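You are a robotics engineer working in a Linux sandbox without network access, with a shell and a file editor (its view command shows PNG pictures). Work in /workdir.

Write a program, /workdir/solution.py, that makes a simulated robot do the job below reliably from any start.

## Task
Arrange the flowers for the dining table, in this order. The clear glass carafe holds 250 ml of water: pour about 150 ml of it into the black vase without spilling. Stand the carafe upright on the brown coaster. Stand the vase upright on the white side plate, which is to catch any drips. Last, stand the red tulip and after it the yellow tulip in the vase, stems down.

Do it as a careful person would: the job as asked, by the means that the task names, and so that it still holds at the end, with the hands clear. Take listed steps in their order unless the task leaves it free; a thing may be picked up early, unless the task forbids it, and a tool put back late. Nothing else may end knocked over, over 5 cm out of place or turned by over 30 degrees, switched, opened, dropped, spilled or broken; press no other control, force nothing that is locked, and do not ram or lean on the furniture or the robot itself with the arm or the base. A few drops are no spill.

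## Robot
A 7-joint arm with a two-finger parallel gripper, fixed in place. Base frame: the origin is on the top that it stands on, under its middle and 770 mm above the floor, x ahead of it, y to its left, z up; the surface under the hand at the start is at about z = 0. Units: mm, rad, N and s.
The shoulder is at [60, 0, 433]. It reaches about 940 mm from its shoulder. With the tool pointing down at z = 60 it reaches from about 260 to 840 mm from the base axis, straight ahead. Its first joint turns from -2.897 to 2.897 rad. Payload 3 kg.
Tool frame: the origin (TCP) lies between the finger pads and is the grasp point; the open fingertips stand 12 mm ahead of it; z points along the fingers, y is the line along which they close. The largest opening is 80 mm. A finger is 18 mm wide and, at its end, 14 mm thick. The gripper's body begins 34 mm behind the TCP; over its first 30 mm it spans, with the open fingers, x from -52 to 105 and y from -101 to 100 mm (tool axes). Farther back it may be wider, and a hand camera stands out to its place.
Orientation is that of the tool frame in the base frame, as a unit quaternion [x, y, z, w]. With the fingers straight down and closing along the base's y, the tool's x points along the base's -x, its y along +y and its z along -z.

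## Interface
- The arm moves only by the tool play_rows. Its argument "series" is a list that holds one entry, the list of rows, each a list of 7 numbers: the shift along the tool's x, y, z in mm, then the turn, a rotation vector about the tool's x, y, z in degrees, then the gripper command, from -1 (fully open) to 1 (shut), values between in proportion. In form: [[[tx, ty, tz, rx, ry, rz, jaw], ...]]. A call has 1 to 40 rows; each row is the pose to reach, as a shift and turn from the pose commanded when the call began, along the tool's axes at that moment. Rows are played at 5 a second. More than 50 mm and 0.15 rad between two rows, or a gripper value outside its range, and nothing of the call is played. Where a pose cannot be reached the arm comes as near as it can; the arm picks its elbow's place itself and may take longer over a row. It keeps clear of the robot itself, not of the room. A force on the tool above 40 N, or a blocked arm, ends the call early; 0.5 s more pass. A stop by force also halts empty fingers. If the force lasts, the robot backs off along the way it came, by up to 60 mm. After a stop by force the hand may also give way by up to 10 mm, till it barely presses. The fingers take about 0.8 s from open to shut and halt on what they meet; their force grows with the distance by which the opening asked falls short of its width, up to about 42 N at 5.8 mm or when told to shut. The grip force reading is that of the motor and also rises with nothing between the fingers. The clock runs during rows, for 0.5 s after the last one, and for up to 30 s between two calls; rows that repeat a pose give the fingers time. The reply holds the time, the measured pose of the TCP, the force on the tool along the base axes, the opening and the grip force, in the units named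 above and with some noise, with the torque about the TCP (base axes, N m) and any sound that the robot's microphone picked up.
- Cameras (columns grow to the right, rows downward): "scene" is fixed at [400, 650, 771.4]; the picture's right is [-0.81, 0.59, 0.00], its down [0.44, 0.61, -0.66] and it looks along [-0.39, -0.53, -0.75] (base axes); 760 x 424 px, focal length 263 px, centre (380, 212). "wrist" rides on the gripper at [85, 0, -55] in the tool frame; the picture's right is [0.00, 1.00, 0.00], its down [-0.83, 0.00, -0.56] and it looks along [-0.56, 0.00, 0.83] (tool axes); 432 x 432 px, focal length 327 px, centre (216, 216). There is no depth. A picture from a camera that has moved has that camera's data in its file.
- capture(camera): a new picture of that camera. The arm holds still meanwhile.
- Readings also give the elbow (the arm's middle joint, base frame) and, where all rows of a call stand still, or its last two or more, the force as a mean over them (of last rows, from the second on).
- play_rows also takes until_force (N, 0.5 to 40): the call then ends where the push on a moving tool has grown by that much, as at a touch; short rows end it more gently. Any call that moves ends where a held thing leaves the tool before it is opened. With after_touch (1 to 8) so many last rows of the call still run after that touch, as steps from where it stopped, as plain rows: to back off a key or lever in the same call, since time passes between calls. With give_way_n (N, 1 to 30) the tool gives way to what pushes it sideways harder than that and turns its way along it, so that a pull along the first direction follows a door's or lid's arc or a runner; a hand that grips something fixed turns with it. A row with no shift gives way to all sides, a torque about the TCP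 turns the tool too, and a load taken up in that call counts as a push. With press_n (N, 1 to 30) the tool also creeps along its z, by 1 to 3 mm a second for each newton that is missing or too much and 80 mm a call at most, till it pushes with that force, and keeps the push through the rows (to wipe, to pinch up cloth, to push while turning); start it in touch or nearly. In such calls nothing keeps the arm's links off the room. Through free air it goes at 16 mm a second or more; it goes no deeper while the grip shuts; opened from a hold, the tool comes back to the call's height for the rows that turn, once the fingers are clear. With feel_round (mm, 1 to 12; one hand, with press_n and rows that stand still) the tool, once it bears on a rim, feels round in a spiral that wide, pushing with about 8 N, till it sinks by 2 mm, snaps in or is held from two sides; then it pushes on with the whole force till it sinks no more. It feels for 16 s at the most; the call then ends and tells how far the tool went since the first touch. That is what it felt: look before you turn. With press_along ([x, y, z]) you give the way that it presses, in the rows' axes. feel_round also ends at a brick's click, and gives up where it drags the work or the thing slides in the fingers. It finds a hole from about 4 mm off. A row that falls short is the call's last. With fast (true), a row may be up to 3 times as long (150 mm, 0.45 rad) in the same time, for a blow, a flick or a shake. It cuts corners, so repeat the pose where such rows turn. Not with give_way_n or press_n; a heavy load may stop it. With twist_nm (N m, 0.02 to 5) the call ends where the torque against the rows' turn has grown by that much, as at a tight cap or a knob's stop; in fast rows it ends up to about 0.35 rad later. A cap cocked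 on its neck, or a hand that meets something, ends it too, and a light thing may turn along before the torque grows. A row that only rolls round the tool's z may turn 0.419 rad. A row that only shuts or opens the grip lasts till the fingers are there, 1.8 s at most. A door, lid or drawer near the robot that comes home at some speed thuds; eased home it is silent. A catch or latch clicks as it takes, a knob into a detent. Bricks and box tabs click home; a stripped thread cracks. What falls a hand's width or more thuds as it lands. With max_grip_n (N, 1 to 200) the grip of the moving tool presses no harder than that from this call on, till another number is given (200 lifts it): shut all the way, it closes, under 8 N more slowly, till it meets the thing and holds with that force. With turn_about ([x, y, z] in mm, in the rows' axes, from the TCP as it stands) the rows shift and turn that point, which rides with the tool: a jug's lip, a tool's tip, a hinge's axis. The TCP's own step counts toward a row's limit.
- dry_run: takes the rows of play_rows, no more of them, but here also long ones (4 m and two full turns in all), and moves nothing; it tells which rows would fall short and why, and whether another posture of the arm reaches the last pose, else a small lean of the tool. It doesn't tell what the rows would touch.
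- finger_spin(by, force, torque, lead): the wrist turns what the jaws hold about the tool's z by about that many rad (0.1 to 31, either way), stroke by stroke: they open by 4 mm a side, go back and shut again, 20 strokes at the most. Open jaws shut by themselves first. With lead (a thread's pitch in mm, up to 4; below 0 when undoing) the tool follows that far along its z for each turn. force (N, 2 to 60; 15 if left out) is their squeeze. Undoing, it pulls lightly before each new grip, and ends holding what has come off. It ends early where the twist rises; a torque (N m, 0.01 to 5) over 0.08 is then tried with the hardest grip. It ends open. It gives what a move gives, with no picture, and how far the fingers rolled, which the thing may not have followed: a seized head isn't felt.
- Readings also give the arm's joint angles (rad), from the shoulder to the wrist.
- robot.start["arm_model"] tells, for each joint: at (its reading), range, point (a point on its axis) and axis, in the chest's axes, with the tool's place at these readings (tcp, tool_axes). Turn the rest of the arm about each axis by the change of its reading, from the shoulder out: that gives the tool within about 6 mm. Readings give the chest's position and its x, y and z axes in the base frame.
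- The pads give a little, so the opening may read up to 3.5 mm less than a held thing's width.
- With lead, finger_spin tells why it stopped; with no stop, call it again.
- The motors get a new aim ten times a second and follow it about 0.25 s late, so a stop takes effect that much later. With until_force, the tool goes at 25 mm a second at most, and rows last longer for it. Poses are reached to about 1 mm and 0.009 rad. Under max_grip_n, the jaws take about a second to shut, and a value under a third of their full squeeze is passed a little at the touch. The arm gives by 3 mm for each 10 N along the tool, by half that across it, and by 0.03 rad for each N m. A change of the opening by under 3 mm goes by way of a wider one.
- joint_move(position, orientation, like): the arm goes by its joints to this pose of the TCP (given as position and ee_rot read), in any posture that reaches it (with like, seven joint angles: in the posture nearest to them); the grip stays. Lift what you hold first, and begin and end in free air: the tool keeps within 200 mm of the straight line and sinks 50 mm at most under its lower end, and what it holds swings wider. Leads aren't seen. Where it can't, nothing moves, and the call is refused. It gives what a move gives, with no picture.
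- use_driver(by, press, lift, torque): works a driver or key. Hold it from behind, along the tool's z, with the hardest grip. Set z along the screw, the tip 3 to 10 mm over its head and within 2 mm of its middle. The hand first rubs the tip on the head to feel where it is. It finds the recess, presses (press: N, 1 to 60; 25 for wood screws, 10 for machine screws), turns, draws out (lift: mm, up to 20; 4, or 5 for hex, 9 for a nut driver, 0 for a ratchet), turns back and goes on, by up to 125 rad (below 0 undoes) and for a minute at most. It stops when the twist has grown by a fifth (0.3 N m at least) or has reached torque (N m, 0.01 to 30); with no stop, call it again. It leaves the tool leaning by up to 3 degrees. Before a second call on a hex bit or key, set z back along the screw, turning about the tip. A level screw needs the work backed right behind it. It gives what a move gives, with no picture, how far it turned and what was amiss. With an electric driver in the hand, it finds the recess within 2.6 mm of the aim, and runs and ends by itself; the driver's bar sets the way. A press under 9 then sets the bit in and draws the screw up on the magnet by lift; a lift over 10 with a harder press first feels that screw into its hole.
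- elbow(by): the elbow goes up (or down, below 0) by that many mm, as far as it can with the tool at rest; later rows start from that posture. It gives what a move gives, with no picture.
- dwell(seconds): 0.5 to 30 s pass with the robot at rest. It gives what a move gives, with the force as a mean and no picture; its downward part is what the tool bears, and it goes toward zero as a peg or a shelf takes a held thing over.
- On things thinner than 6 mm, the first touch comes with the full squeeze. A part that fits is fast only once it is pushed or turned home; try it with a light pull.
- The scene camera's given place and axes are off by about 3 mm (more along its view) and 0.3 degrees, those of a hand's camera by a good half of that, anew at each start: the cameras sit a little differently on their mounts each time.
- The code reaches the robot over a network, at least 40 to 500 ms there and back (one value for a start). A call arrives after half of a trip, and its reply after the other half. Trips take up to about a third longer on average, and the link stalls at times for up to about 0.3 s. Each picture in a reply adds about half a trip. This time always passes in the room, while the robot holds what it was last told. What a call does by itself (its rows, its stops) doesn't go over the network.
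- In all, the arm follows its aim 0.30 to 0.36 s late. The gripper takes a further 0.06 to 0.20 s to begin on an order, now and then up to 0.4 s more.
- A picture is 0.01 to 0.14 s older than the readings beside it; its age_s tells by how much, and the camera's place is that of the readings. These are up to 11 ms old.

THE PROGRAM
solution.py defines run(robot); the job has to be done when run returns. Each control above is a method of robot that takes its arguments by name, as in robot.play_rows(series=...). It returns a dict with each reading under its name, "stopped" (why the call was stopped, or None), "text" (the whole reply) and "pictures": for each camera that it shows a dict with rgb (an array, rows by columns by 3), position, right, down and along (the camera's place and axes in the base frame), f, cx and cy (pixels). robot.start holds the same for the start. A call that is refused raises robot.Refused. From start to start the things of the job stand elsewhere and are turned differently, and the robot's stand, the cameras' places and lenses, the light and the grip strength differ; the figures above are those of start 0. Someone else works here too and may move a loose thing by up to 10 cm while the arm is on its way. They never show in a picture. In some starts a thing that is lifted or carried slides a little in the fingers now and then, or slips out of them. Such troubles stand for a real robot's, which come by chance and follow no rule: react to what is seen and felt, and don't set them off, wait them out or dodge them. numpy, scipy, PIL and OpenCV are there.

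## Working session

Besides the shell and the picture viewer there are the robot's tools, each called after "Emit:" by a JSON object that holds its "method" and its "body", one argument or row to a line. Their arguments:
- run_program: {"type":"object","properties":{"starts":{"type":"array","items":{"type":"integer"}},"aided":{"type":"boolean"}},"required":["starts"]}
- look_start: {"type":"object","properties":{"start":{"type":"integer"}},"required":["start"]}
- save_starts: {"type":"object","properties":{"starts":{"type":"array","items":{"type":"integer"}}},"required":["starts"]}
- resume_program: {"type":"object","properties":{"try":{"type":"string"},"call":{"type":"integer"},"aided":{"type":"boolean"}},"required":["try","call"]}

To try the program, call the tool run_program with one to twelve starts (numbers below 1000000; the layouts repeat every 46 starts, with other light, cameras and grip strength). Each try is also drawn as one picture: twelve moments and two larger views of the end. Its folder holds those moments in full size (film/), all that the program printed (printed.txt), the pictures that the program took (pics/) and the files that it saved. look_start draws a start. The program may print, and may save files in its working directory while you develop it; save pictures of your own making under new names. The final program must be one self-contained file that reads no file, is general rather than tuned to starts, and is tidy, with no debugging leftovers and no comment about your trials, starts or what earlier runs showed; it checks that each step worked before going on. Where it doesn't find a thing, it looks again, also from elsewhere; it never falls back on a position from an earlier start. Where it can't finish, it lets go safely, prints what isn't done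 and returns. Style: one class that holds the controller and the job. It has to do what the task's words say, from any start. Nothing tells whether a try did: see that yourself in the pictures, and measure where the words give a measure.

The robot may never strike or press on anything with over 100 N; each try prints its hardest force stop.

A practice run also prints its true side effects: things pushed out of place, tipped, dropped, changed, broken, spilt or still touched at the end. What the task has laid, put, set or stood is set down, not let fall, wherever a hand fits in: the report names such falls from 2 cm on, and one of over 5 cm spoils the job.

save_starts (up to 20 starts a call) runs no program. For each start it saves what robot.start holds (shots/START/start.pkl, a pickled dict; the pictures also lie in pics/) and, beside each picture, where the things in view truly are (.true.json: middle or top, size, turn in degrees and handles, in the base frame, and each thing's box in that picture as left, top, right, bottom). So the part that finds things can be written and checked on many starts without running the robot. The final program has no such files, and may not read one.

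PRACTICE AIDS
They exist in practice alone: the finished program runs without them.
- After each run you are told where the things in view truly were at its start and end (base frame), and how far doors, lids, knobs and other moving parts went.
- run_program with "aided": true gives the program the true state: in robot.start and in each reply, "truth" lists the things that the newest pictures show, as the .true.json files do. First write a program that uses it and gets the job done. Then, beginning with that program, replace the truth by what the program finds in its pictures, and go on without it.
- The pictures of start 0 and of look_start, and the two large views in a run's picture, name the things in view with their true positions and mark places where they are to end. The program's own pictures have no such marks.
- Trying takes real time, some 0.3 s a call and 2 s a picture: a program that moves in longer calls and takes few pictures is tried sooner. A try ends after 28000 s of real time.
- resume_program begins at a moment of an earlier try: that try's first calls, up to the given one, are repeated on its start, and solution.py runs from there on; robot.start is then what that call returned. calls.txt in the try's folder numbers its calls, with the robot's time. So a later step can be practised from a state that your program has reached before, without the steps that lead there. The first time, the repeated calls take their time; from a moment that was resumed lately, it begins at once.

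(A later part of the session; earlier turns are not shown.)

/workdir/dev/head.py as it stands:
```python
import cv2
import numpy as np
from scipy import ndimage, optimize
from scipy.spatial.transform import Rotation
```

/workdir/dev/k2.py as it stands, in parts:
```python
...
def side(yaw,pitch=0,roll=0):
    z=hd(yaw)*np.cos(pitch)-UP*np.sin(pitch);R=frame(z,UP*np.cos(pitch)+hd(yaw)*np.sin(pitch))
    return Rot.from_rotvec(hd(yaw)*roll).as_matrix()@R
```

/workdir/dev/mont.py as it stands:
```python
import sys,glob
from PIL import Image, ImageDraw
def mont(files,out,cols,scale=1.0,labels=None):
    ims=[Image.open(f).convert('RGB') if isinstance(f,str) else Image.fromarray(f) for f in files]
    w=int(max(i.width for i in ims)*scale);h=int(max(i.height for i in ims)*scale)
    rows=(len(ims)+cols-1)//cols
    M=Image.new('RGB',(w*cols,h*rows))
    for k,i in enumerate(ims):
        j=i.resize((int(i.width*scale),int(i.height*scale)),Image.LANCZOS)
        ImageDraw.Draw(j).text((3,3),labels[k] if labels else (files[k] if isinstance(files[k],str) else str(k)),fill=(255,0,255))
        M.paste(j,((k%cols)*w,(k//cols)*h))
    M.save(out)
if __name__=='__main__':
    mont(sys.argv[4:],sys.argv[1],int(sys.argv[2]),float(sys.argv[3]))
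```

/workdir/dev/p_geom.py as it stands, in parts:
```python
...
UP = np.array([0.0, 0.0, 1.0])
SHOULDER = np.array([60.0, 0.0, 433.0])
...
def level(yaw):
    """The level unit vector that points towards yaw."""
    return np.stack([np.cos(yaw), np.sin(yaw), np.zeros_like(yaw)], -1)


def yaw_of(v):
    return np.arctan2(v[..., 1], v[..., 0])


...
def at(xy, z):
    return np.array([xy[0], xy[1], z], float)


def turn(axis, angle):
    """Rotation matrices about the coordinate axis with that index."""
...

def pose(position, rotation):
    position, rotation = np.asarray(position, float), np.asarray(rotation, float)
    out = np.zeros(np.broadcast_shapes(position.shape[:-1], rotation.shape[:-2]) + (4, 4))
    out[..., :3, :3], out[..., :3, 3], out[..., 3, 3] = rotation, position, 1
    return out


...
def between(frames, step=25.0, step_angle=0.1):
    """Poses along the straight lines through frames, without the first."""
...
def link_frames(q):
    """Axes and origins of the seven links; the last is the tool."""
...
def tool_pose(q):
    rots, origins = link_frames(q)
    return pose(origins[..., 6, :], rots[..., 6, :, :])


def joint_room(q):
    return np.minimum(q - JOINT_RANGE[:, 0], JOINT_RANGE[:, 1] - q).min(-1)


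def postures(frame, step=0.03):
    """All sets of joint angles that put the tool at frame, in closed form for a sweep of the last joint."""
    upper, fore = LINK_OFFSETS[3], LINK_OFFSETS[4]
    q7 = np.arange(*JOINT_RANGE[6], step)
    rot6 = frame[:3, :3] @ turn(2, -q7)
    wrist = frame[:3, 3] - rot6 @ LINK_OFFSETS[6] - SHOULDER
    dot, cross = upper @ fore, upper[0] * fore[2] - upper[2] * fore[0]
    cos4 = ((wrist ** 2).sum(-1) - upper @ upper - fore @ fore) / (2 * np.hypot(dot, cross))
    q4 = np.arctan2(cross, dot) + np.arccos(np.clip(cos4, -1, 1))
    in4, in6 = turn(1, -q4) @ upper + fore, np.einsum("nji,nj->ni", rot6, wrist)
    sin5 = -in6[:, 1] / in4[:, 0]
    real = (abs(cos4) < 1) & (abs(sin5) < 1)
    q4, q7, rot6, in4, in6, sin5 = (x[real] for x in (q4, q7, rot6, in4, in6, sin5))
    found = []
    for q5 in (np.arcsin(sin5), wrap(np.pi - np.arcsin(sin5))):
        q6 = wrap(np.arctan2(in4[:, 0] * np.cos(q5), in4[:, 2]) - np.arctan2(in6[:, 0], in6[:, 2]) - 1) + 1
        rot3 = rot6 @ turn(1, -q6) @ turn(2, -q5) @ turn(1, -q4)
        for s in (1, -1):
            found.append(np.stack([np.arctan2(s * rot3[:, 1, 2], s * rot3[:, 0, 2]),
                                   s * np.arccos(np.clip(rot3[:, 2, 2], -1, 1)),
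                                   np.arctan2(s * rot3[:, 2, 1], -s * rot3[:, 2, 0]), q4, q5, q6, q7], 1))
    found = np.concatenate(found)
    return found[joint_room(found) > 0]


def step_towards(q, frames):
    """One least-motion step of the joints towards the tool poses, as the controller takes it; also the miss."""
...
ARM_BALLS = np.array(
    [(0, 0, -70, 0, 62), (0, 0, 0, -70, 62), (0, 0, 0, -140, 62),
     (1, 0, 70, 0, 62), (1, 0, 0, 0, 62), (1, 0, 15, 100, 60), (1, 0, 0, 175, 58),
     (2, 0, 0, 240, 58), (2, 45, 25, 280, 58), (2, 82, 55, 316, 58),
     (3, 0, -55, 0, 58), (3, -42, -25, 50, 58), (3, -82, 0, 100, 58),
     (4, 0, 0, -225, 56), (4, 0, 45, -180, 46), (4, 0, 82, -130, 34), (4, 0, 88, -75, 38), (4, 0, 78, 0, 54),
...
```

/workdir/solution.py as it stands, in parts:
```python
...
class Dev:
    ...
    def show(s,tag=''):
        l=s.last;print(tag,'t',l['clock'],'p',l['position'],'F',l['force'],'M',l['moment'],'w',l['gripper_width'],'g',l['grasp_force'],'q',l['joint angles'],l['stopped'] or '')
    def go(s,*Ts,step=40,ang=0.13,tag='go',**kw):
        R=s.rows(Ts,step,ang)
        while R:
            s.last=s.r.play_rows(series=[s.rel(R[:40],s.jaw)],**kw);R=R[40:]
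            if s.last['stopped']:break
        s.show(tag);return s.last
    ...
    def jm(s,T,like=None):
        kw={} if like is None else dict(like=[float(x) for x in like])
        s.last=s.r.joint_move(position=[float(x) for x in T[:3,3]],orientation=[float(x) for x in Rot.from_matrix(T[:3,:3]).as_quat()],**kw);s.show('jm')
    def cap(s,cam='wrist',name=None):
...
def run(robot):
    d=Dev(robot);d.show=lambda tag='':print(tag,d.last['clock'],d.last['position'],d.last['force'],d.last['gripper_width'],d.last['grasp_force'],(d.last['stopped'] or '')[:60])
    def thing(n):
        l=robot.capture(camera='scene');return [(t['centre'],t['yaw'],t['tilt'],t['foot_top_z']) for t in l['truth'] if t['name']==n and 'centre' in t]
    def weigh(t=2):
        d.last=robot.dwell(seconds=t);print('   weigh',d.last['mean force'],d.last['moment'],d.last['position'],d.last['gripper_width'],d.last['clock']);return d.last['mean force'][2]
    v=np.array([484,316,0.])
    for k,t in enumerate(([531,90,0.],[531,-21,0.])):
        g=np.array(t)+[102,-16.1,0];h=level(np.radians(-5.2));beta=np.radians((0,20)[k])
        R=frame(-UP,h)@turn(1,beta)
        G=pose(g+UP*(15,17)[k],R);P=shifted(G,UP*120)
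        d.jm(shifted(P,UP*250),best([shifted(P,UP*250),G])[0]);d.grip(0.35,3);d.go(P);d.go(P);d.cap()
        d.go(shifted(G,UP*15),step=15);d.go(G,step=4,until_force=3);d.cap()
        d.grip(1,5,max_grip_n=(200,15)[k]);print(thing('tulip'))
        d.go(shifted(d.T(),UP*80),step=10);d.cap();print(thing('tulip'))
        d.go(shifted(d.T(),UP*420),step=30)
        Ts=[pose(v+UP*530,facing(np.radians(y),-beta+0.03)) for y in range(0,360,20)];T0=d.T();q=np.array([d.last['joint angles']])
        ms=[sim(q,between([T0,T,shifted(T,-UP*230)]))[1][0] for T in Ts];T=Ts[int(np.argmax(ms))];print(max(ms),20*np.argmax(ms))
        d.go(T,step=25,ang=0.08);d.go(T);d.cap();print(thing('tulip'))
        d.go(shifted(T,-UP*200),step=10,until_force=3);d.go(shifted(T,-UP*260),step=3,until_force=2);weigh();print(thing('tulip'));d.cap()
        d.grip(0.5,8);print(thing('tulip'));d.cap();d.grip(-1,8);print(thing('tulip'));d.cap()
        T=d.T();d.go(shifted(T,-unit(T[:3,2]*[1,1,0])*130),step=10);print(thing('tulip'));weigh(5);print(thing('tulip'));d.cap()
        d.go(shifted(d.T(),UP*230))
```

View /workdir/dev/m.png

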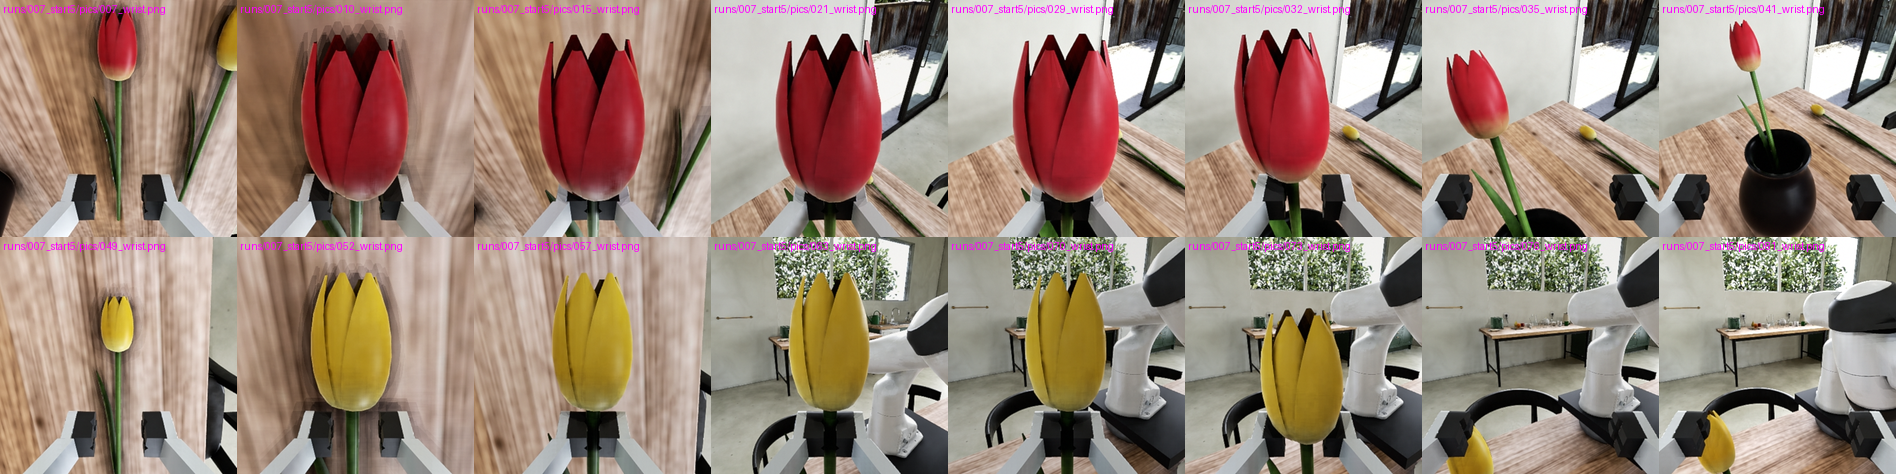

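View /workdir/dev/m2.png

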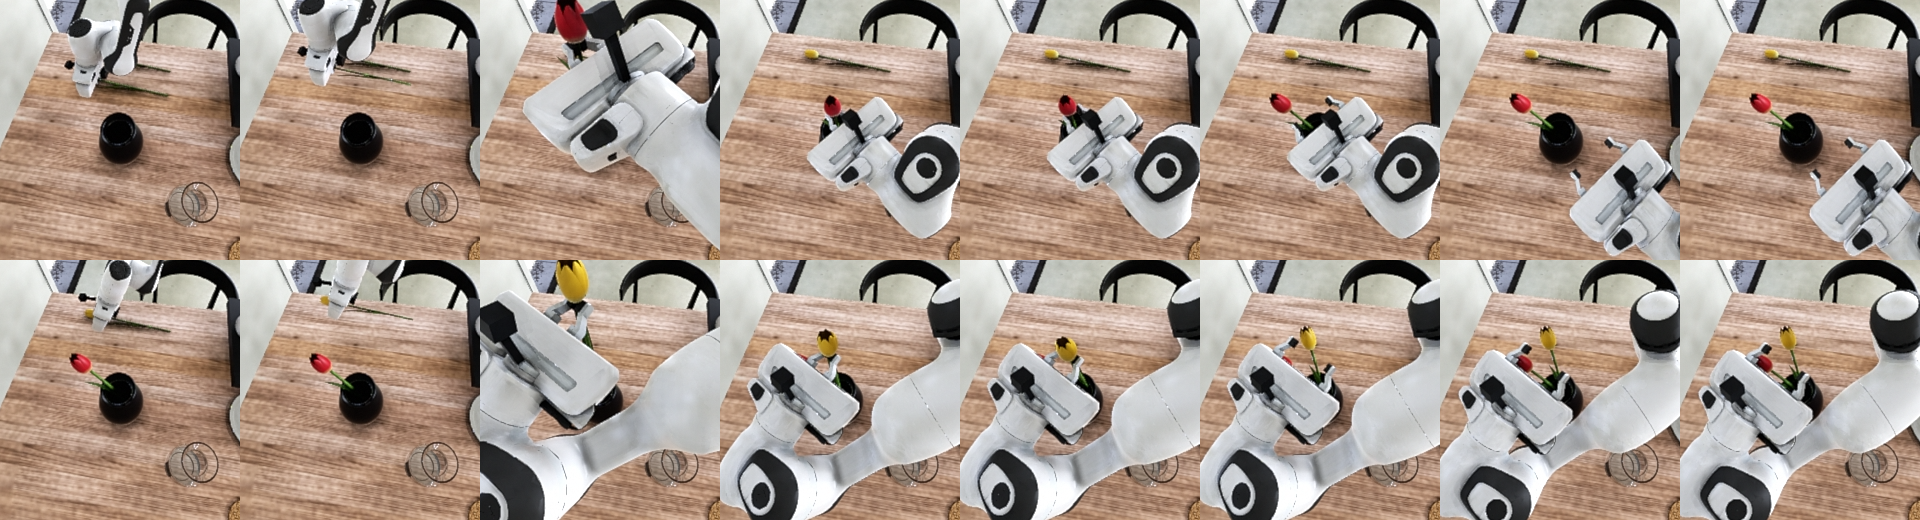

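```bash
cd /workdir
cat >> dev/p_geom.py <<'E'
FINGER_BALLS = np.array([(0, -50, -12, 22), (0, 50, -12, 22), (0, 0, -8, 20)], float)
# The robot's own stand: its plate (lowest and highest corner) and posts (x, y, radius, bottom, top).
STAND_PLATE = np.array([[-198.0, -131, 0], [150, 219, 101]])
STAND_POSTS = [(20, 0, 112, 100, 175), (45, 0, 85, 175, 250), (-165, 178, 30, 100, 1400)]
CAMERA_PLACE = np.array([85.0, 0, -55])
CAMERA_AXES = np.array([[0, -0.826, -0.564], [1, 0, 0], [0, -0.564, 0.826]])


def ball_centres(q, load=()):
    """Links, centres and radii of the balls of the arm, and of a load given as balls in the tool's frame."""
    balls = np.vstack([ARM_BALLS] + [np.r_[6, ball] for ball in load])
    link = balls[:, 0].astype(int)
    rots, origins = link_frames(q)
    centres = np.empty(np.shape(q)[:-1] + (len(balls), 3))
    for i in range(7):
        centres[..., link == i, :] = balls[link == i, 1:4] @ rots[..., i, :, :].swapaxes(-1, -2) + origins[..., i, None, :]
    return link, centres, balls[:, 4]


def gap_to_posts(centres, radii, posts):
    """For each posture, the least gap between its balls and upright cylinders."""
    gap = np.full(len(centres), np.inf)
    for x, y, radius, bottom, top in posts:
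        across = np.maximum(np.sqrt((centres[..., 0] - x) ** 2 + (centres[..., 1] - y) ** 2) - radius, 0)
        above = np.maximum(np.maximum(centres[..., 2] - top, bottom - centres[..., 2]), 0)
        gap = np.minimum(gap, (np.sqrt(across ** 2 + above ** 2) - radii).min(1))
    return gap


def gap_between(centres, radii, these, those):
    a, b = centres[:, these], centres[:, those]
    square = (a ** 2).sum(2)[:, :, None] + (b ** 2).sum(2)[:, None] - 2 * a @ b.transpose(0, 2, 1)
    return (np.sqrt(np.maximum(square, 0)) - radii[these, None] - radii[those]).min((1, 2))


def spread_out(q, merit, count, apart=0.5):
    """Indices of the best postures that differ from each other."""
    left, chosen = np.argsort(-merit), []
    while len(left) and len(chosen) < count:
        chosen.append(left[0])
        left = left[np.linalg.norm(q[left] - q[left[0]], axis=1) > apart]
    return np.array(chosen, int)
E
cat > dev/p_motion.py <<'E'
    # ------------------------------------------------------------ the robot's controls

    @property
    def joints(self):
        return np.array(self.reading["joint angles"], float)

    @property
    def tool(self):
        return pose(self.reading["position"], Rotation.from_quat(self.reading["ee_rot"]).as_matrix())

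    def call(self, control, **arguments):
        """Use a control that gives readings; returns why it stopped early, if it did."""
        try:
            self.reading = getattr(self.robot, control)(**arguments)
        except self.robot.Refused as refusal:
            raise RuntimeError(f"{control} was refused: {refusal}") from refusal
        if self.held and self.reading["gripper_width"] < self.held["width"] / 2:
            name, self.held = self.held["name"], None
            raise RuntimeError(f"the {name} slipped out of the fingers")
        return self.reading["stopped"]

    def play(self, frames, step=28.0, step_angle=0.1, touch=None):
        """Lead the tool through poses with soft starts and stops; True if a touch of that force ended it."""
        frames = np.concatenate([self.tool[None], between([self.tool, *frames], step / 8, step_angle / 8)])
        shifts = np.linalg.norm(np.diff(frames[:, :3, 3], axis=0), axis=1)
        turns = Rotation.from_matrix(frames[:-1, :3, :3].transpose(0, 2, 1) @ frames[1:, :3, :3]).magnitude()
        progress = np.r_[0, np.cumsum(np.maximum(shifts / step, turns / step_angle) + 1e-9)]
        ends = np.linspace(0, progress[-1], int(progress[-1] // 36) + 2)
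        for begin, end in zip(ends, ends[1:]):
            count = int(np.ceil(end - begin)) + (0 if touch else 2)
            speed = np.minimum(np.minimum(np.arange(count), np.arange(count)[::-1]) + 1, 1 if touch else 3)
            marks = begin + (end - begin) * np.cumsum(speed) / speed.sum()
            steps = np.linalg.inv(self.tool) @ frames[np.minimum(np.searchsorted(progress, marks - 1e-6), len(frames) - 1)]
            rows = np.c_[steps[:, :3, 3], Rotation.from_matrix(steps[:, :3, :3]).as_rotvec(degrees=True),
                         np.full(count, self.jaw)]
            stopped = self.call("play_rows", series=[rows.tolist()], **({"until_force": touch} if touch else {}))
            if stopped and touch and "as much as was asked" in stopped:
                return True
            if stopped:
                raise RuntimeError(f"a move was cut short: {stopped}")
        return False

    def settle(self, frame):
        """Take out what is left of the error after a longer move."""
        for _ in range(2):
            miss = np.linalg.inv(self.tool) @ frame
            if np.linalg.norm(miss[:3, 3]) > 1.2 or Rotation.from_matrix(miss[:3, :3]).magnitude() > 0.015:
                self.play([frame], step=15)

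    def set_opening(self, width, rows=2):
        self.jaw = 1 - width / 40
        self.call("play_rows", series=[[[0, 0, 0, 0, 0, 0, self.jaw]] * rows])

    def weigh(self, seconds):
        self.call("dwell", seconds=seconds)
        return -self.reading["mean force"][2]

    # ------------------------------------------------------------ planning

    def obstacles(self, ignore):
        posts = list(self.clutter)
        for name, place in self.places.items():
            if name in POSTS and name not in ignore:
                posts += [(*place[:2], radius, place[2] + bottom, place[2] + top) for radius, bottom, top in POSTS[name]]
        for name, stem in self.standing.items():
            if name not in ignore:
                posts += [(x, y, radius, z - radius, z + radius)
                          for length, radius in STANDING_TULIP for x, y, z in [stem[0] + length * stem[1]]]
        return posts

    def safety(self, q, load=(), ignore=()):
        """1 for a posture with ample room in its joints and round its links and load, 0 or less for one with none."""
        link, centres, radii = ball_centres(q, load)
        arm = np.arange(len(link)) < len(ARM_BALLS)
        outer, sized = centres[:, link >= 2], radii[link >= 2]
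        gap = gap_to_posts(outer, sized, self.obstacles(ignore))
        gap = np.minimum(gap, (outer[..., 2] - sized + np.where(arm[link >= 2], 12, 25)).min(1))
        gap = np.minimum(gap, (self.bounds[:, 2] - (outer[..., :2] @ self.bounds[:, :2].T + sized[:, None]).max(1)).min(1))
        outside = np.maximum(np.maximum(STAND_PLATE[0] - outer, outer - STAND_PLATE[1]), 0)
        own = (np.linalg.norm(outside, axis=2) - sized + np.where(arm[link >= 2], 0, 12)).min(1)
        own = np.minimum(own, gap_to_posts(outer, sized, STAND_POSTS))
        own = np.minimum(own, gap_between(centres, radii, link >= 5, link <= 2))
        own = np.minimum(own, gap_between(centres, radii, link == 6, (link == 3) | (np.arange(len(link)) == 13)))
        return np.minimum.reduce([gap / 50, own / 40, joint_room(q) / 0.25, np.ones(len(q))])

    def follow(self, q, paths, load=(), ignore=()):
        """Foresee the arm on each path from each posture: joints at the end, least safety, way of the joints."""
        q, paths = np.array(q), np.broadcast_to(paths, (len(q),) + paths.shape[-3:])
        safety, way = np.ones(len(q)), np.zeros(len(q))
        for i in range(paths.shape[1]):
            live = np.flatnonzero(safety >= SAFE)
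            if not len(live):
                break
            before = tool_pose(q[live])
            after, _ = step_towards(q[live], paths[live, i])
            after, miss = step_towards(after, paths[live, i])
            stride = np.linalg.norm(after - q[live], axis=1)
            asked = np.linalg.norm((paths[live, i] - before)[:, :3] * [0.7, 0.7, 0.7, 1 / 300], axis=(1, 2))
            now = np.minimum(self.safety(after, load, ignore), 1.6 - stride / (asked + 0.01) / 4)
            safety[live] = np.minimum(safety[live], np.where(miss < 0.04, now, -1))
            way[live] += stride
            q[live] = after
        return q, safety, way

    def starts(self, frames, load=(), ignore=(), each=5):
        """A choice of safe postures for each pose: joints, and the index of the pose."""
        joints, owners = [np.zeros((0, 7))], [np.zeros(0, int)]
        for i, frame in enumerate(frames):
            q = postures(frame)
            q = q[joint_room(q) >= 0.25 * SAFE]
            if len(q):
                safety = self.safety(q, load, ignore)
                q, merit = q[safety >= SAFE], (safety - self.awkwardness(q))[safety >= SAFE]
                joints.append(q[spread_out(q, merit, each)])
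                owners.append(np.full(len(joints[-1]), i))
        return np.concatenate(joints), np.concatenate(owners)

    def awkwardness(self, q):
        """What speaks against a posture: a long way to it, or an elbow far to the side."""
        return 0.04 * np.linalg.norm(q - self.joints, axis=-1) + 0.03 * q[..., 2] ** 2

    def edge_safety(self, a, b, load, ignore, count=30):
        """Least safety on straight joint moves; a tight place at either end counts for less."""
        a, b = np.broadcast_arrays(np.atleast_2d(a), np.atleast_2d(b))
        share = np.linspace(0, 1, count + 1)[:, None]
        safety = self.safety((a[:, None] + share * (b - a)[:, None]).reshape(-1, 7), load, ignore).reshape(len(a), -1)
        way = np.linalg.norm(b - a, axis=1)[:, None] * share.T
        needed = np.minimum(np.minimum(safety[:, :1] + 0.4 * way, safety[:, -1:] + 0.4 * way[:, ::-1]) - 0.05, 0.75)
        return (safety - needed).min(1)

    def route(self, start, goal, load, ignore):
        """Joint waypoints from start to goal with room to spare."""
        if self.edge_safety(start, goal, load, ignore, 60)[0] >= 0:
            return [goal]
        from_start, from_goal = np.zeros((0, 7)), np.zeros((0, 7))
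        for scatter in (0.25, 0.4, 0.6, 0.8, 1.0, 0.5, 1.0):
            vias = start + self.random.uniform(0, 1, (500, 1)) * (goal - start) + self.random.normal(0, scatter, (500, 7))
            vias = vias[self.safety(vias, load, ignore) >= 0.9][:150]
            if not len(vias):
                continue
            first, last = (self.edge_safety(end, vias, load, ignore) >= 0 for end in (start, goal))
            from_start, from_goal = np.r_[from_start, vias[first]], np.r_[from_goal, vias[last]]
            routes = [[via] for via in vias[first & last]]
            if not routes and scatter > 0.3 and len(from_start) and len(from_goal):
                a, b = self.random.choice(from_start, 200), self.random.choice(from_goal, 200)
                free = self.edge_safety(a, b, load, ignore) >= 0
                routes = [list(pair) for pair in zip(a[free], b[free])]
            for route in sorted(routes, key=lambda r: np.linalg.norm(np.diff([start, *r, goal], axis=0), axis=1).sum()):
                if self.edge_safety(np.array([start, *route]), np.array([*route, goal]), load, ignore, 90).min() >= -0.05:
                    return [*route, goal]
        raise RuntimeError("found no free way for the arm")

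    def travel(self, goal, load=FINGER_BALLS, ignore=()):
        """Go to a posture by joint moves, each short enough to be nearly straight."""
        for waypoint in self.route(self.joints, goal, load, ignore):
            start = self.joints
            for count in range(int(abs(waypoint - start).max() // 1.3) + 1, 12):
                points = tool_pose(np.linspace(start, waypoint, 4 * count + 1))[:, :3, 3]
                bow = points[2::4] - (points[:-1:4] + points[4::4]) / 2
                if np.linalg.norm(bow, axis=1).max() < 70 and bow[:, 2].min() > -25:
                    break
            for q in np.linspace(start, waypoint, count + 1)[1:]:
                frame = tool_pose(q)
                stopped = self.call("joint_move", position=frame[:3, 3].tolist(), like=q.tolist(),
                                    orientation=Rotation.from_matrix(frame[:3, :3]).as_quat().tolist())
                if stopped:
                    raise RuntimeError(f"a joint move was cut short: {stopped}")
E
cat > dev/t_collect.py <<'E'
SAFE=0.2
POSTS={"vase":[(68,0,120),(57,120,150),(47,150,199)],"carafe":[(49,0,140),(38,140,250)],"plate":[(100,0,20)]}
STANDING_TULIP=[]
class J:
    def __init__(self,robot):
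        self.robot=robot;self.reading=robot.start;self.held=None;self.jaw=-1;self.places={};self.standing={};self.clutter=[]
        self.bounds=np.array([[1,0,1500.]]);self.random=np.random.default_rng(0)
#MOTION
def run(robot):
    import pickle
    j=J(robot);log=[]
    def cap(cam,tag):
        r=robot.capture(camera=cam);log.append(dict(tag=tag,cam=cam,pic=r['pictures'][cam],q=j.joints,width=j.reading['gripper_width'],truth=r['truth']))
        for t in r['truth']:
            if 'centre' in t and t['name'] in('vase','carafe','coaster'):j.places[t['name']]=at(t['centre'],0)
            if t['name']=='side plate':j.places['plate']=at(t.get('top',t.get('centre')),0)
            if t['name']=='tulip':tul[tuple(t['centre'])]=t
    tul={}
    cap('scene','start')
    s=np.sign(j.joints[0])
    for a in (1.22*s,0,-1.22*s):
        j.travel(np.array([a,-0.08,0,1.62,0,2.0,0]));cap('wrist','survey')
        if a:cap('scene','survey')
    targets=[(n,j.places[n]+UP*h,d) for n,h,d in(('coaster',6,380),('plate',10,430),('vase',150,300),('carafe',230,260)) if n in j.places]
    targets+=[('tulip',at(c,10)+level(np.radians(t['yaw']+90))*50,380) for c,t in list(tul.items())[:2]]
    for n,p,d in targets:
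        out=yaw_of(p-SHOULDER);F=[]
        for lean in(0.1,0.35,0.6):
          for az in (0,np.pi/2,np.pi,-np.pi/2):
            for spin in (0,np.pi/2,np.pi,-np.pi/2):
                R=turn(2,out+az)@turn(1,np.pi-lean)@turn(2,spin-np.pi/2)
                F.append(pose(p-R[:,2]*d,R)@np.linalg.inv(pose(CAMERA_PLACE,CAMERA_AXES)))
        q,o=j.starts(F,FINGER_BALLS,each=2)
        k=np.argmax(j.safety(q,FINGER_BALLS)-2*j.awkwardness(q)-0.1*(o//16))
        j.travel(q[k]);print(n,np.round(j.joints-q[k],2),j.reading['clock']);cap('wrist',n)
    pickle.dump(log,open('log.pkl','wb'))
E
python3 - <<'E'
s=open('/workdir/dev/head.py').read()+open('/workdir/dev/p_geom.py').read()+open('/workdir/dev/t_collect.py').read().replace('#MOTION',open('/workdir/dev/p_motion.py').read())
open('/workdir/solution.py','w').write(s)
import sys;sys.path.insert(0,'/workdir')
from solution import *
T=tool_pose(np.array([0,-0.08,0,1.62,0,2.0,0]));C=T@pose(CAMERA_PLACE,CAMERA_AXES);print(np.round(C,2))
E
```

```text
[[ 0.0000e+00  9.8000e-01  2.0000e-01  4.4206e+02]
 [ 1.0000e+00  0.0000e+00  0.0000e+00  0.0000e+00]
 [ 0.0000e+00  2.0000e-01 -9.8000e-01  7.0761e+02]
 [ 0.0000e+00  0.0000e+00  0.0000e+00  1.0000e+00]]
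```

Emit:
{"method": "run_program", "body": {
  "starts": [4,14],
  "aided": true
}}

```text
start 4: the program ran to its end; ended at 35 s after 26 calls; force stops 0; side effects: none; picture: runs/008_start4/film.png
truly, at the start (base frame, mm): carafe middle [530.0, 532.0, 125.0], turned -27.0 degrees; vase middle [520.0, -107.0, 100.0], turned -127.0 degrees; coaster middle [295.0, 302.0, 3.0], turned 153.0 degrees; side plate top [293.0, 18.0, 6.0], turned -139.0 degrees; tulip middle [807.0, 85.0, 8.0], turned -45.0 degrees; tulip middle [885.0, 7.0, 9.0], turned -45.0 degrees
truly, at the end (base frame, mm): carafe middle [530.0, 532.0, 125.0], turned -27.0 degrees; vase middle [520.0, -107.0, 100.0], turned -127.0 degrees; coaster middle [295.0, 302.0, 3.0], turned 153.0 degrees; side plate top [293.0, 18.0, 6.0], turned -139.0 degrees; tulip middle [807.0, 85.0, 8.0], turned -45.0 degrees; tulip middle [885.0, 7.0, 9.0], turned -45.0 degrees
coaster [-0.03 -0.    0.03  0.   -0.01 -0.    0.01] 20.2
plate [-0.02  0.    0.02 -0.    0.01  0.   -0.  ] 22.9
vase [ 0.  0. -0. -0.  0.  0.  0.] 24.8
carafe [-0.01  0.    0.02 -0.   -0.01  0.    0.01] 29.2
tulip [ 0.    0.    0.   -0.01 -0.01  0.01  0.  ] 32.0
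tulip [ 0.   -0.   -0.    0.    0.   -0.   -0.01] 34.4

start 14: the program ran to its end; ended at 35 s after 27 calls; force stops 0; side effects: none; picture: runs/008_start14/film.png
truly, at the start (base frame, mm): carafe middle [400.0, 502.0, 125.0], turned -161.0 degrees; vase middle [392.0, 226.0, 100.0], turned 171.0 degrees; coaster middle [82.0, 235.0, 3.0], turned 82.0 degrees; side plate top [230.0, -138.0, 6.0], turned -9.0 degrees; tulip middle [665.0, 156.0, 8.0], turned -45.0 degrees; tulip middle [743.0, 78.0, 9.0], turned -45.0 degrees
truly, at the end (base frame, mm): carafe middle [400.0, 502.0, 125.0], turned -161.0 degrees; vase middle [392.0, 226.0, 100.0], turned 171.0 degrees; coaster middle [82.0, 235.0, 3.0], turned 82.0 degrees; side plate top [230.0, -138.0, 6.0], turned -9.0 degrees; tulip middle [665.0, 156.0, 8.0], turned -45.0 degrees; tulip middle [743.0, 78.0, 9.0], turned -45.0 degrees
coaster [ 0.  0. -0. -0.  0. -0. -0.] 22.0
plate [-0. -0.  0.  0.  0. -0.  0.] 26.4
vase [ 0.07  0.   -0.07 -0.   -0.01 -0.01  0.01] 28.6
carafe [ 0.01  0.   -0.01 -0.    0.    0.   -0.  ] 30.9
tulip [-0.    0.   -0.   -0.    0.    0.   -0.01] 32.9
tulip [ 0.    0.   -0.01 -0.   -0.    0.01  0.  ] 34.7
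```

```bash
cd /workdir; R=$(ls -d runs/* | tail -1); R1=$(ls -d runs/* | tail -2|head -1); python3 dev/mont.py dev/m.png 6 0.7 $(ls $R1/pics/*wrist.png | sed -n 2,10p)  $(ls $R/pics/*wrist.png | sed -n 2,10p)
```

```text
(no output)
```

View /workdir/dev/m.png

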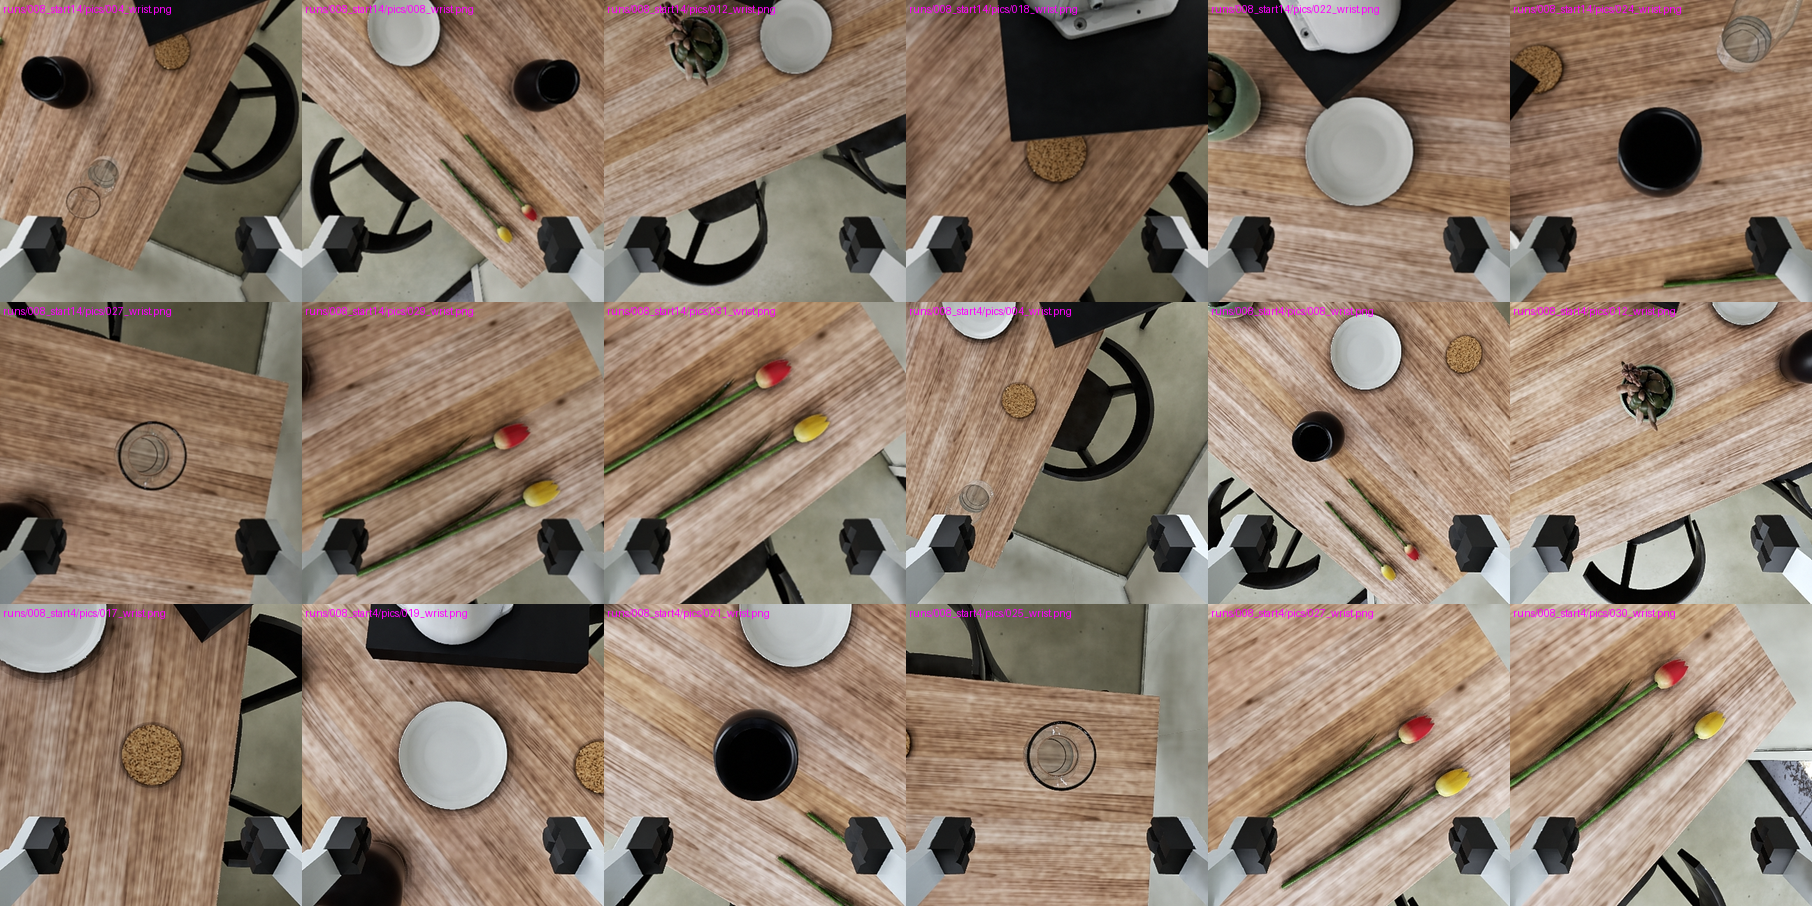

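```bash
cd /workdir; sed -i 's/for a in (1.22\*s,0,-1.22\*s):/for a in (1.35*s,0.45*s,-0.45*s,-1.35*s):/; s/np.array(\[a,-0.08,0,1.62,0,2.0,0\])/np.array([a,-0.15,0,1.45,0,2.22,0])/; s/if a:cap/if abs(a)>1:cap/; s/print(n,np.round(j.joints-q\[k\],2),j.reading\[.clock.\]);//' dev/t_collect.py
python3 - <<'E'
s=open('/workdir/dev/head.py').read()+open('/workdir/dev/p_geom.py').read()+open('/workdir/dev/t_collect.py').read().replace('#MOTION',open('/workdir/dev/p_motion.py').read())
open('/workdir/solution.py','w').write(s)
import sys;sys.path.insert(0,'/workdir')
from solution import *
T=tool_pose(np.array([0,-0.15,0,1.45,0,2.22,0]));C=T@pose(CAMERA_PLACE,CAMERA_AXES);print(np.round(C,2).tolist())
E
```

```text
[[0.0, 0.98, 0.22, 388.92], [1.0, 0.0, 0.0, 0.0], [0.0, 0.22, -0.98, 797.64], [0.0, 0.0, 0.0, 1.0]]
```

Emit:
{"method": "run_program", "body": {
  "starts": [1,3,6,10,12,14,15,16,20,24,30,33],
  "aided": true
}}

```text
start 1: the program ran to its end; ended at 31 s after 26 calls; force stops 0; side effects: none; picture: runs/009_start1/film.png
truly, at the start (base frame, mm): carafe middle [524.0, 348.0, 125.0], turned 5.0 degrees; vase middle [288.0, 292.0, 100.0], turned -114.0 degrees; coaster middle [345.0, 495.0, 3.0], turned 44.0 degrees; side plate top [47.0, 309.0, 6.0], turned -135.0 degrees; tulip middle [531.0, 90.0, 8.0], turned -90.0 degrees; tulip middle [531.0, -21.0, 9.0], turned -90.0 degrees
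truly, at the end (base frame, mm): carafe middle [524.0, 348.0, 125.0], turned 5.0 degrees; vase middle [288.0, 292.0, 100.0], turned -114.0 degrees; coaster middle [345.0, 495.0, 3.0], turned 44.0 degrees; side plate top [47.0, 309.0, 6.0], turned -135.0 degrees; tulip middle [531.0, 90.0, 8.0], turned -90.0 degrees; tulip middle [531.0, -21.0, 9.0], turned -90.0 degrees

start 3: the program ran to its end; ended at 38 s after 25 calls; force stops 0; side effects: none; picture: runs/009_start3/film.png
truly, at the start (base frame, mm): carafe middle [353.0, 144.0, 125.0], turned 78.0 degrees; vase middle [223.0, 355.0, 100.0], turned 11.0 degrees; coaster middle [547.0, 12.0, 3.0], turned -27.0 degrees; side plate top [481.0, 437.0, 6.0], turned -178.0 degrees; tulip middle [169.0, 510.0, 8.0], turned 90.0 degrees; tulip middle [169.0, 621.0, 9.0], turned 90.0 degrees
truly, at the end (base frame, mm): carafe middle [353.0, 144.0, 125.0], turned 78.0 degrees; vase middle [223.0, 355.0, 100.0], turned 11.0 degrees; coaster middle [547.0, 12.0, 3.0], turned -27.0 degrees; side plate top [481.0, 437.0, 6.0], turned -178.0 degrees; tulip middle [169.0, 510.0, 8.0], turned 90.0 degrees; tulip middle [169.0, 621.0, 9.0], turned 90.0 degrees

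start 6: the program ran to its end; ended at 28 s after 24 calls; force stops 0; side effects: none; picture: runs/009_start6/film.png
truly, at the start (base frame, mm): carafe middle [176.0, 378.0, 125.0], turned -61.0 degrees; vase middle [347.0, 326.0, 100.0], turned 5.0 degrees; coaster middle [383.0, 171.0, 3.0], turned -24.0 degrees; side plate top [629.0, 306.0, 6.0], turned -171.0 degrees; tulip middle [169.0, 510.0, 8.0], turned 90.0 degrees; vase top [347.0, 326.0, 8.0], turned 5.0 degrees; tulip middle [169.0, 621.0, 9.0], turned 90.0 degrees
truly, at the end (base frame, mm): carafe middle [176.0, 378.0, 125.0], turned -61.0 degrees; vase middle [347.0, 326.0, 100.0], turned 5.0 degrees; coaster middle [383.0, 171.0, 3.0], turned -24.0 degrees; tulip middle [169.0, 510.0, 8.0], turned 90.0 degrees; tulip middle [169.0, 621.0, 9.0], turned 90.0 degrees

start 10: the program ran to its end; ended at 30 s after 25 calls; force stops 0; side effects: none; picture: runs/009_start10/film.png
truly, at the start (base frame, mm): carafe middle [822.0, -131.0, 125.0], turned -140.0 degrees; vase middle [439.0, 33.0, 100.0], turned 93.0 degrees; coaster middle [613.0, 296.0, 3.0], turned -36.0 degrees; side plate top [286.0, 195.0, 6.0], turned -54.0 degrees; tulip middle [439.0, -312.0, 8.0], turned -135.0 degrees; tulip middle [361.0, -390.0, 9.0], turned -135.0 degrees
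truly, at the end (base frame, mm): carafe middle [822.0, -131.0, 125.0], turned -140.0 degrees; vase middle [439.0, 33.0, 100.0], turned 93.0 degrees; tulip middle [439.0, -312.0, 8.0], turned -135.0 degrees; tulip middle [361.0, -390.0, 9.0], turned -135.0 degrees

start 12: the program ran to its end; ended at 31 s after 26 calls; force stops 0; side effects: none; picture: runs/009_start12/film.png
truly, at the start (base frame, mm): carafe middle [648.0, 101.0, 125.0], turned 160.0 degrees; vase middle [348.0, 255.0, 100.0], turned -110.0 degrees; coaster middle [493.0, 509.0, 3.0], turned 49.0 degrees; tulip middle [298.0, -170.0, 8.0], turned -135.0 degrees; vase top [348.0, 255.0, 8.0], turned -110.0 degrees; tulip middle [219.0, -248.0, 9.0], turned -135.0 degrees
truly, at the end (base frame, mm): carafe middle [648.0, 101.0, 125.0], turned 160.0 degrees; vase middle [348.0, 255.0, 100.0], turned -110.0 degrees; coaster middle [493.0, 509.0, 3.0], turned 49.0 degrees; tulip middle [298.0, -170.0, 8.0], turned -135.0 degrees; tulip middle [219.0, -248.0, 9.0], turned -135.0 degrees

start 14: the program ran to its end; ended at 34 s after 27 calls; force stops 0; side effects: none; picture: runs/009_start14/film.png
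truly, at the start (base frame, mm): carafe middle [400.0, 502.0, 125.0], turned -161.0 degrees; vase middle [392.0, 226.0, 100.0], turned 171.0 degrees; coaster middle [82.0, 235.0, 3.0], turned 82.0 degrees; side plate top [230.0, -138.0, 6.0], turned -9.0 degrees; tulip middle [665.0, 156.0, 8.0], turned -45.0 degrees; tulip middle [743.0, 78.0, 9.0], turned -45.0 degrees
truly, at the end (base frame, mm): carafe middle [400.0, 502.0, 125.0], turned -161.0 degrees; vase middle [392.0, 226.0, 100.0], turned 171.0 degrees; coaster middle [82.0, 235.0, 3.0], turned 82.0 degrees; side plate top [230.0, -138.0, 6.0], turned -9.0 degrees; tulip middle [665.0, 156.0, 8.0], turned -45.0 degrees; tulip middle [743.0, 78.0, 9.0], turned -45.0 degrees

start 15: the program ran to its end; ended at 28 s after 24 calls; force stops 0; side effects: none; picture: runs/009_start15/film.png
truly, at the start (base frame, mm): carafe middle [707.0, -182.0, 125.0], turned -102.0 degrees; vase middle [460.0, -310.0, 100.0], turned 139.0 degrees; coaster middle [360.0, -136.0, 3.0], turned -96.0 degrees; side plate top [55.0, -300.0, 6.0], turned -68.0 degrees; tulip middle [531.0, -510.0, 8.0], turned -90.0 degrees; tulip middle [531.0, -621.0, 9.0], turned -90.0 degrees
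truly, at the end (base frame, mm): carafe middle [707.0, -182.0, 125.0], turned -102.0 degrees; vase middle [460.0, -310.0, 100.0], turned 139.0 degrees; coaster middle [360.0, -136.0, 3.0], turned -96.0 degrees; side plate top [55.0, -300.0, 6.0], turned -68.0 degrees; tulip middle [531.0, -510.0, 8.0], turned -90.0 degrees; tulip middle [531.0, -621.0, 9.0], turned -90.0 degrees

start 16: the program ran to its end; ended at 39 s after 26 calls; force stops 0; side effects: none; picture: runs/009_start16/film.png
truly, at the start (base frame, mm): carafe middle [256.0, 688.0, 125.0], turned -149.0 degrees; vase middle [305.0, 527.0, 100.0], turned 99.0 degrees; coaster middle [129.0, 413.0, 3.0], turned 48.0 degrees; side plate top [359.0, 87.0, 6.0], turned -70.0 degrees; tulip middle [510.0, 531.0, 8.0], turned 0.0 degrees; vase top [305.0, 527.0, 8.0], turned 99.0 degrees; tulip middle [621.0, 531.0, 9.0], turned 0.0 degrees
truly, at the end (base frame, mm): carafe middle [256.0, 688.0, 125.0], turned -149.0 degrees; vase middle [305.0, 527.0, 100.0], turned 99.0 degrees; coaster middle [129.0, 413.0, 3.0], turned 48.0 degrees; side plate top [359.0, 87.0, 6.0], turned -70.0 degrees; tulip middle [510.0, 531.0, 8.0], turned 0.0 degrees; vase top [305.0, 527.0, 8.0], turned 99.0 degrees; tulip middle [621.0, 531.0, 9.0], turned 0.0 degrees

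start 20: the program ran to its end; ended at 31 s after 24 calls; force stops 0; side effects: none; picture: runs/009_start20/film.png
truly, at the start (base frame, mm): carafe middle [783.0, -30.0, 125.0], turned -94.0 degrees; vase middle [501.0, -151.0, 100.0], turned -46.0 degrees; coaster middle [760.0, 210.0, 3.0], turned -159.0 degrees; side plate top [426.0, 64.0, 6.0], turned 120.0 degrees; tulip middle [439.0, -312.0, 8.0], turned -135.0 degrees; tulip middle [361.0, -390.0, 9.0], turned -135.0 degrees
truly, at the end (base frame, mm): carafe middle [783.0, -30.0, 125.0], turned -94.0 degrees; vase middle [501.0, -151.0, 100.0], turned -46.0 degrees; side plate top [426.0, 64.0, 6.0], turned 120.0 degrees; tulip middle [439.0, -312.0, 8.0], turned -135.0 degrees; tulip middle [361.0, -390.0, 9.0], turned -135.0 degrees

start 24: the program ran to its end; ended at 44 s after 26 calls; force stops 0; side effects: none; picture: runs/009_start24/film.png
truly, at the start (base frame, mm): carafe middle [685.0, 589.0, 125.0], turned -126.0 degrees; vase middle [378.0, 247.0, 100.0], turned -14.0 degrees; coaster middle [301.0, 605.0, 3.0], turned -10.0 degrees; side plate top [4.0, 293.0, 6.0], turned 111.0 degrees; tulip middle [531.0, 90.0, 8.0], turned -90.0 degrees; tulip middle [531.0, -21.0, 9.0], turned -90.0 degrees
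truly, at the end (base frame, mm): carafe middle [685.0, 589.0, 125.0], turned -126.0 degrees; vase middle [378.0, 247.0, 100.0], turned -14.0 degrees; coaster middle [301.0, 605.0, 3.0], turned -10.0 degrees; side plate top [4.0, 293.0, 6.0], turned 111.0 degrees; tulip middle [531.0, 90.0, 8.0], turned -90.0 degrees; tulip middle [531.0, -21.0, 9.0], turned -90.0 degrees

start 30: the program ran to its end; ended at 25 s after 25 calls; force stops 0; side effects: none; picture: runs/009_start30/film.png
truly, at the start (base frame, mm): carafe middle [435.0, 173.0, 125.0], turned 1.0 degrees; vase middle [575.0, 418.0, 100.0], turned -89.0 degrees; coaster middle [427.0, -10.0, 3.0], turned 140.0 degrees; side plate top [687.0, 178.0, 6.0], turned 96.0 degrees; tulip middle [219.0, 460.0, 8.0], turned 90.0 degrees; tulip middle [219.0, 571.0, 9.0], turned 90.0 degrees
truly, at the end (base frame, mm): carafe middle [435.0, 173.0, 125.0], turned 1.0 degrees; coaster middle [427.0, -10.0, 3.0], turned 140.0 degrees; tulip middle [219.0, 460.0, 8.0], turned 90.0 degrees; tulip middle [219.0, 571.0, 9.0], turned 90.0 degrees

start 33: the program ran to its end; ended at 30 s after 24 calls; force stops 0; side effects: none; picture: runs/009_start33/film.png
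truly, at the start (base frame, mm): carafe middle [455.0, 359.0, 125.0], turned 153.0 degrees; vase middle [525.0, 98.0, 100.0], turned -69.0 degrees; coaster middle [388.0, -23.0, 3.0], turned -114.0 degrees; side plate top [318.0, -283.0, 6.0], turned 70.0 degrees; tulip middle [736.0, 15.0, 8.0], turned -45.0 degrees; tulip middle [814.0, -63.0, 9.0], turned -45.0 degrees
truly, at the end (base frame, mm): carafe middle [455.0, 359.0, 125.0], turned 153.0 degrees; vase middle [525.0, 98.0, 100.0], turned -69.0 degrees; coaster middle [388.0, -23.0, 3.0], turned -114.0 degrees; side plate top [318.0, -283.0, 6.0], turned 70.0 degrees; tulip middle [736.0, 15.0, 8.0], turned -45.0 degrees; tulip middle [814.0, -63.0, 9.0], turned -45.0 degrees
```

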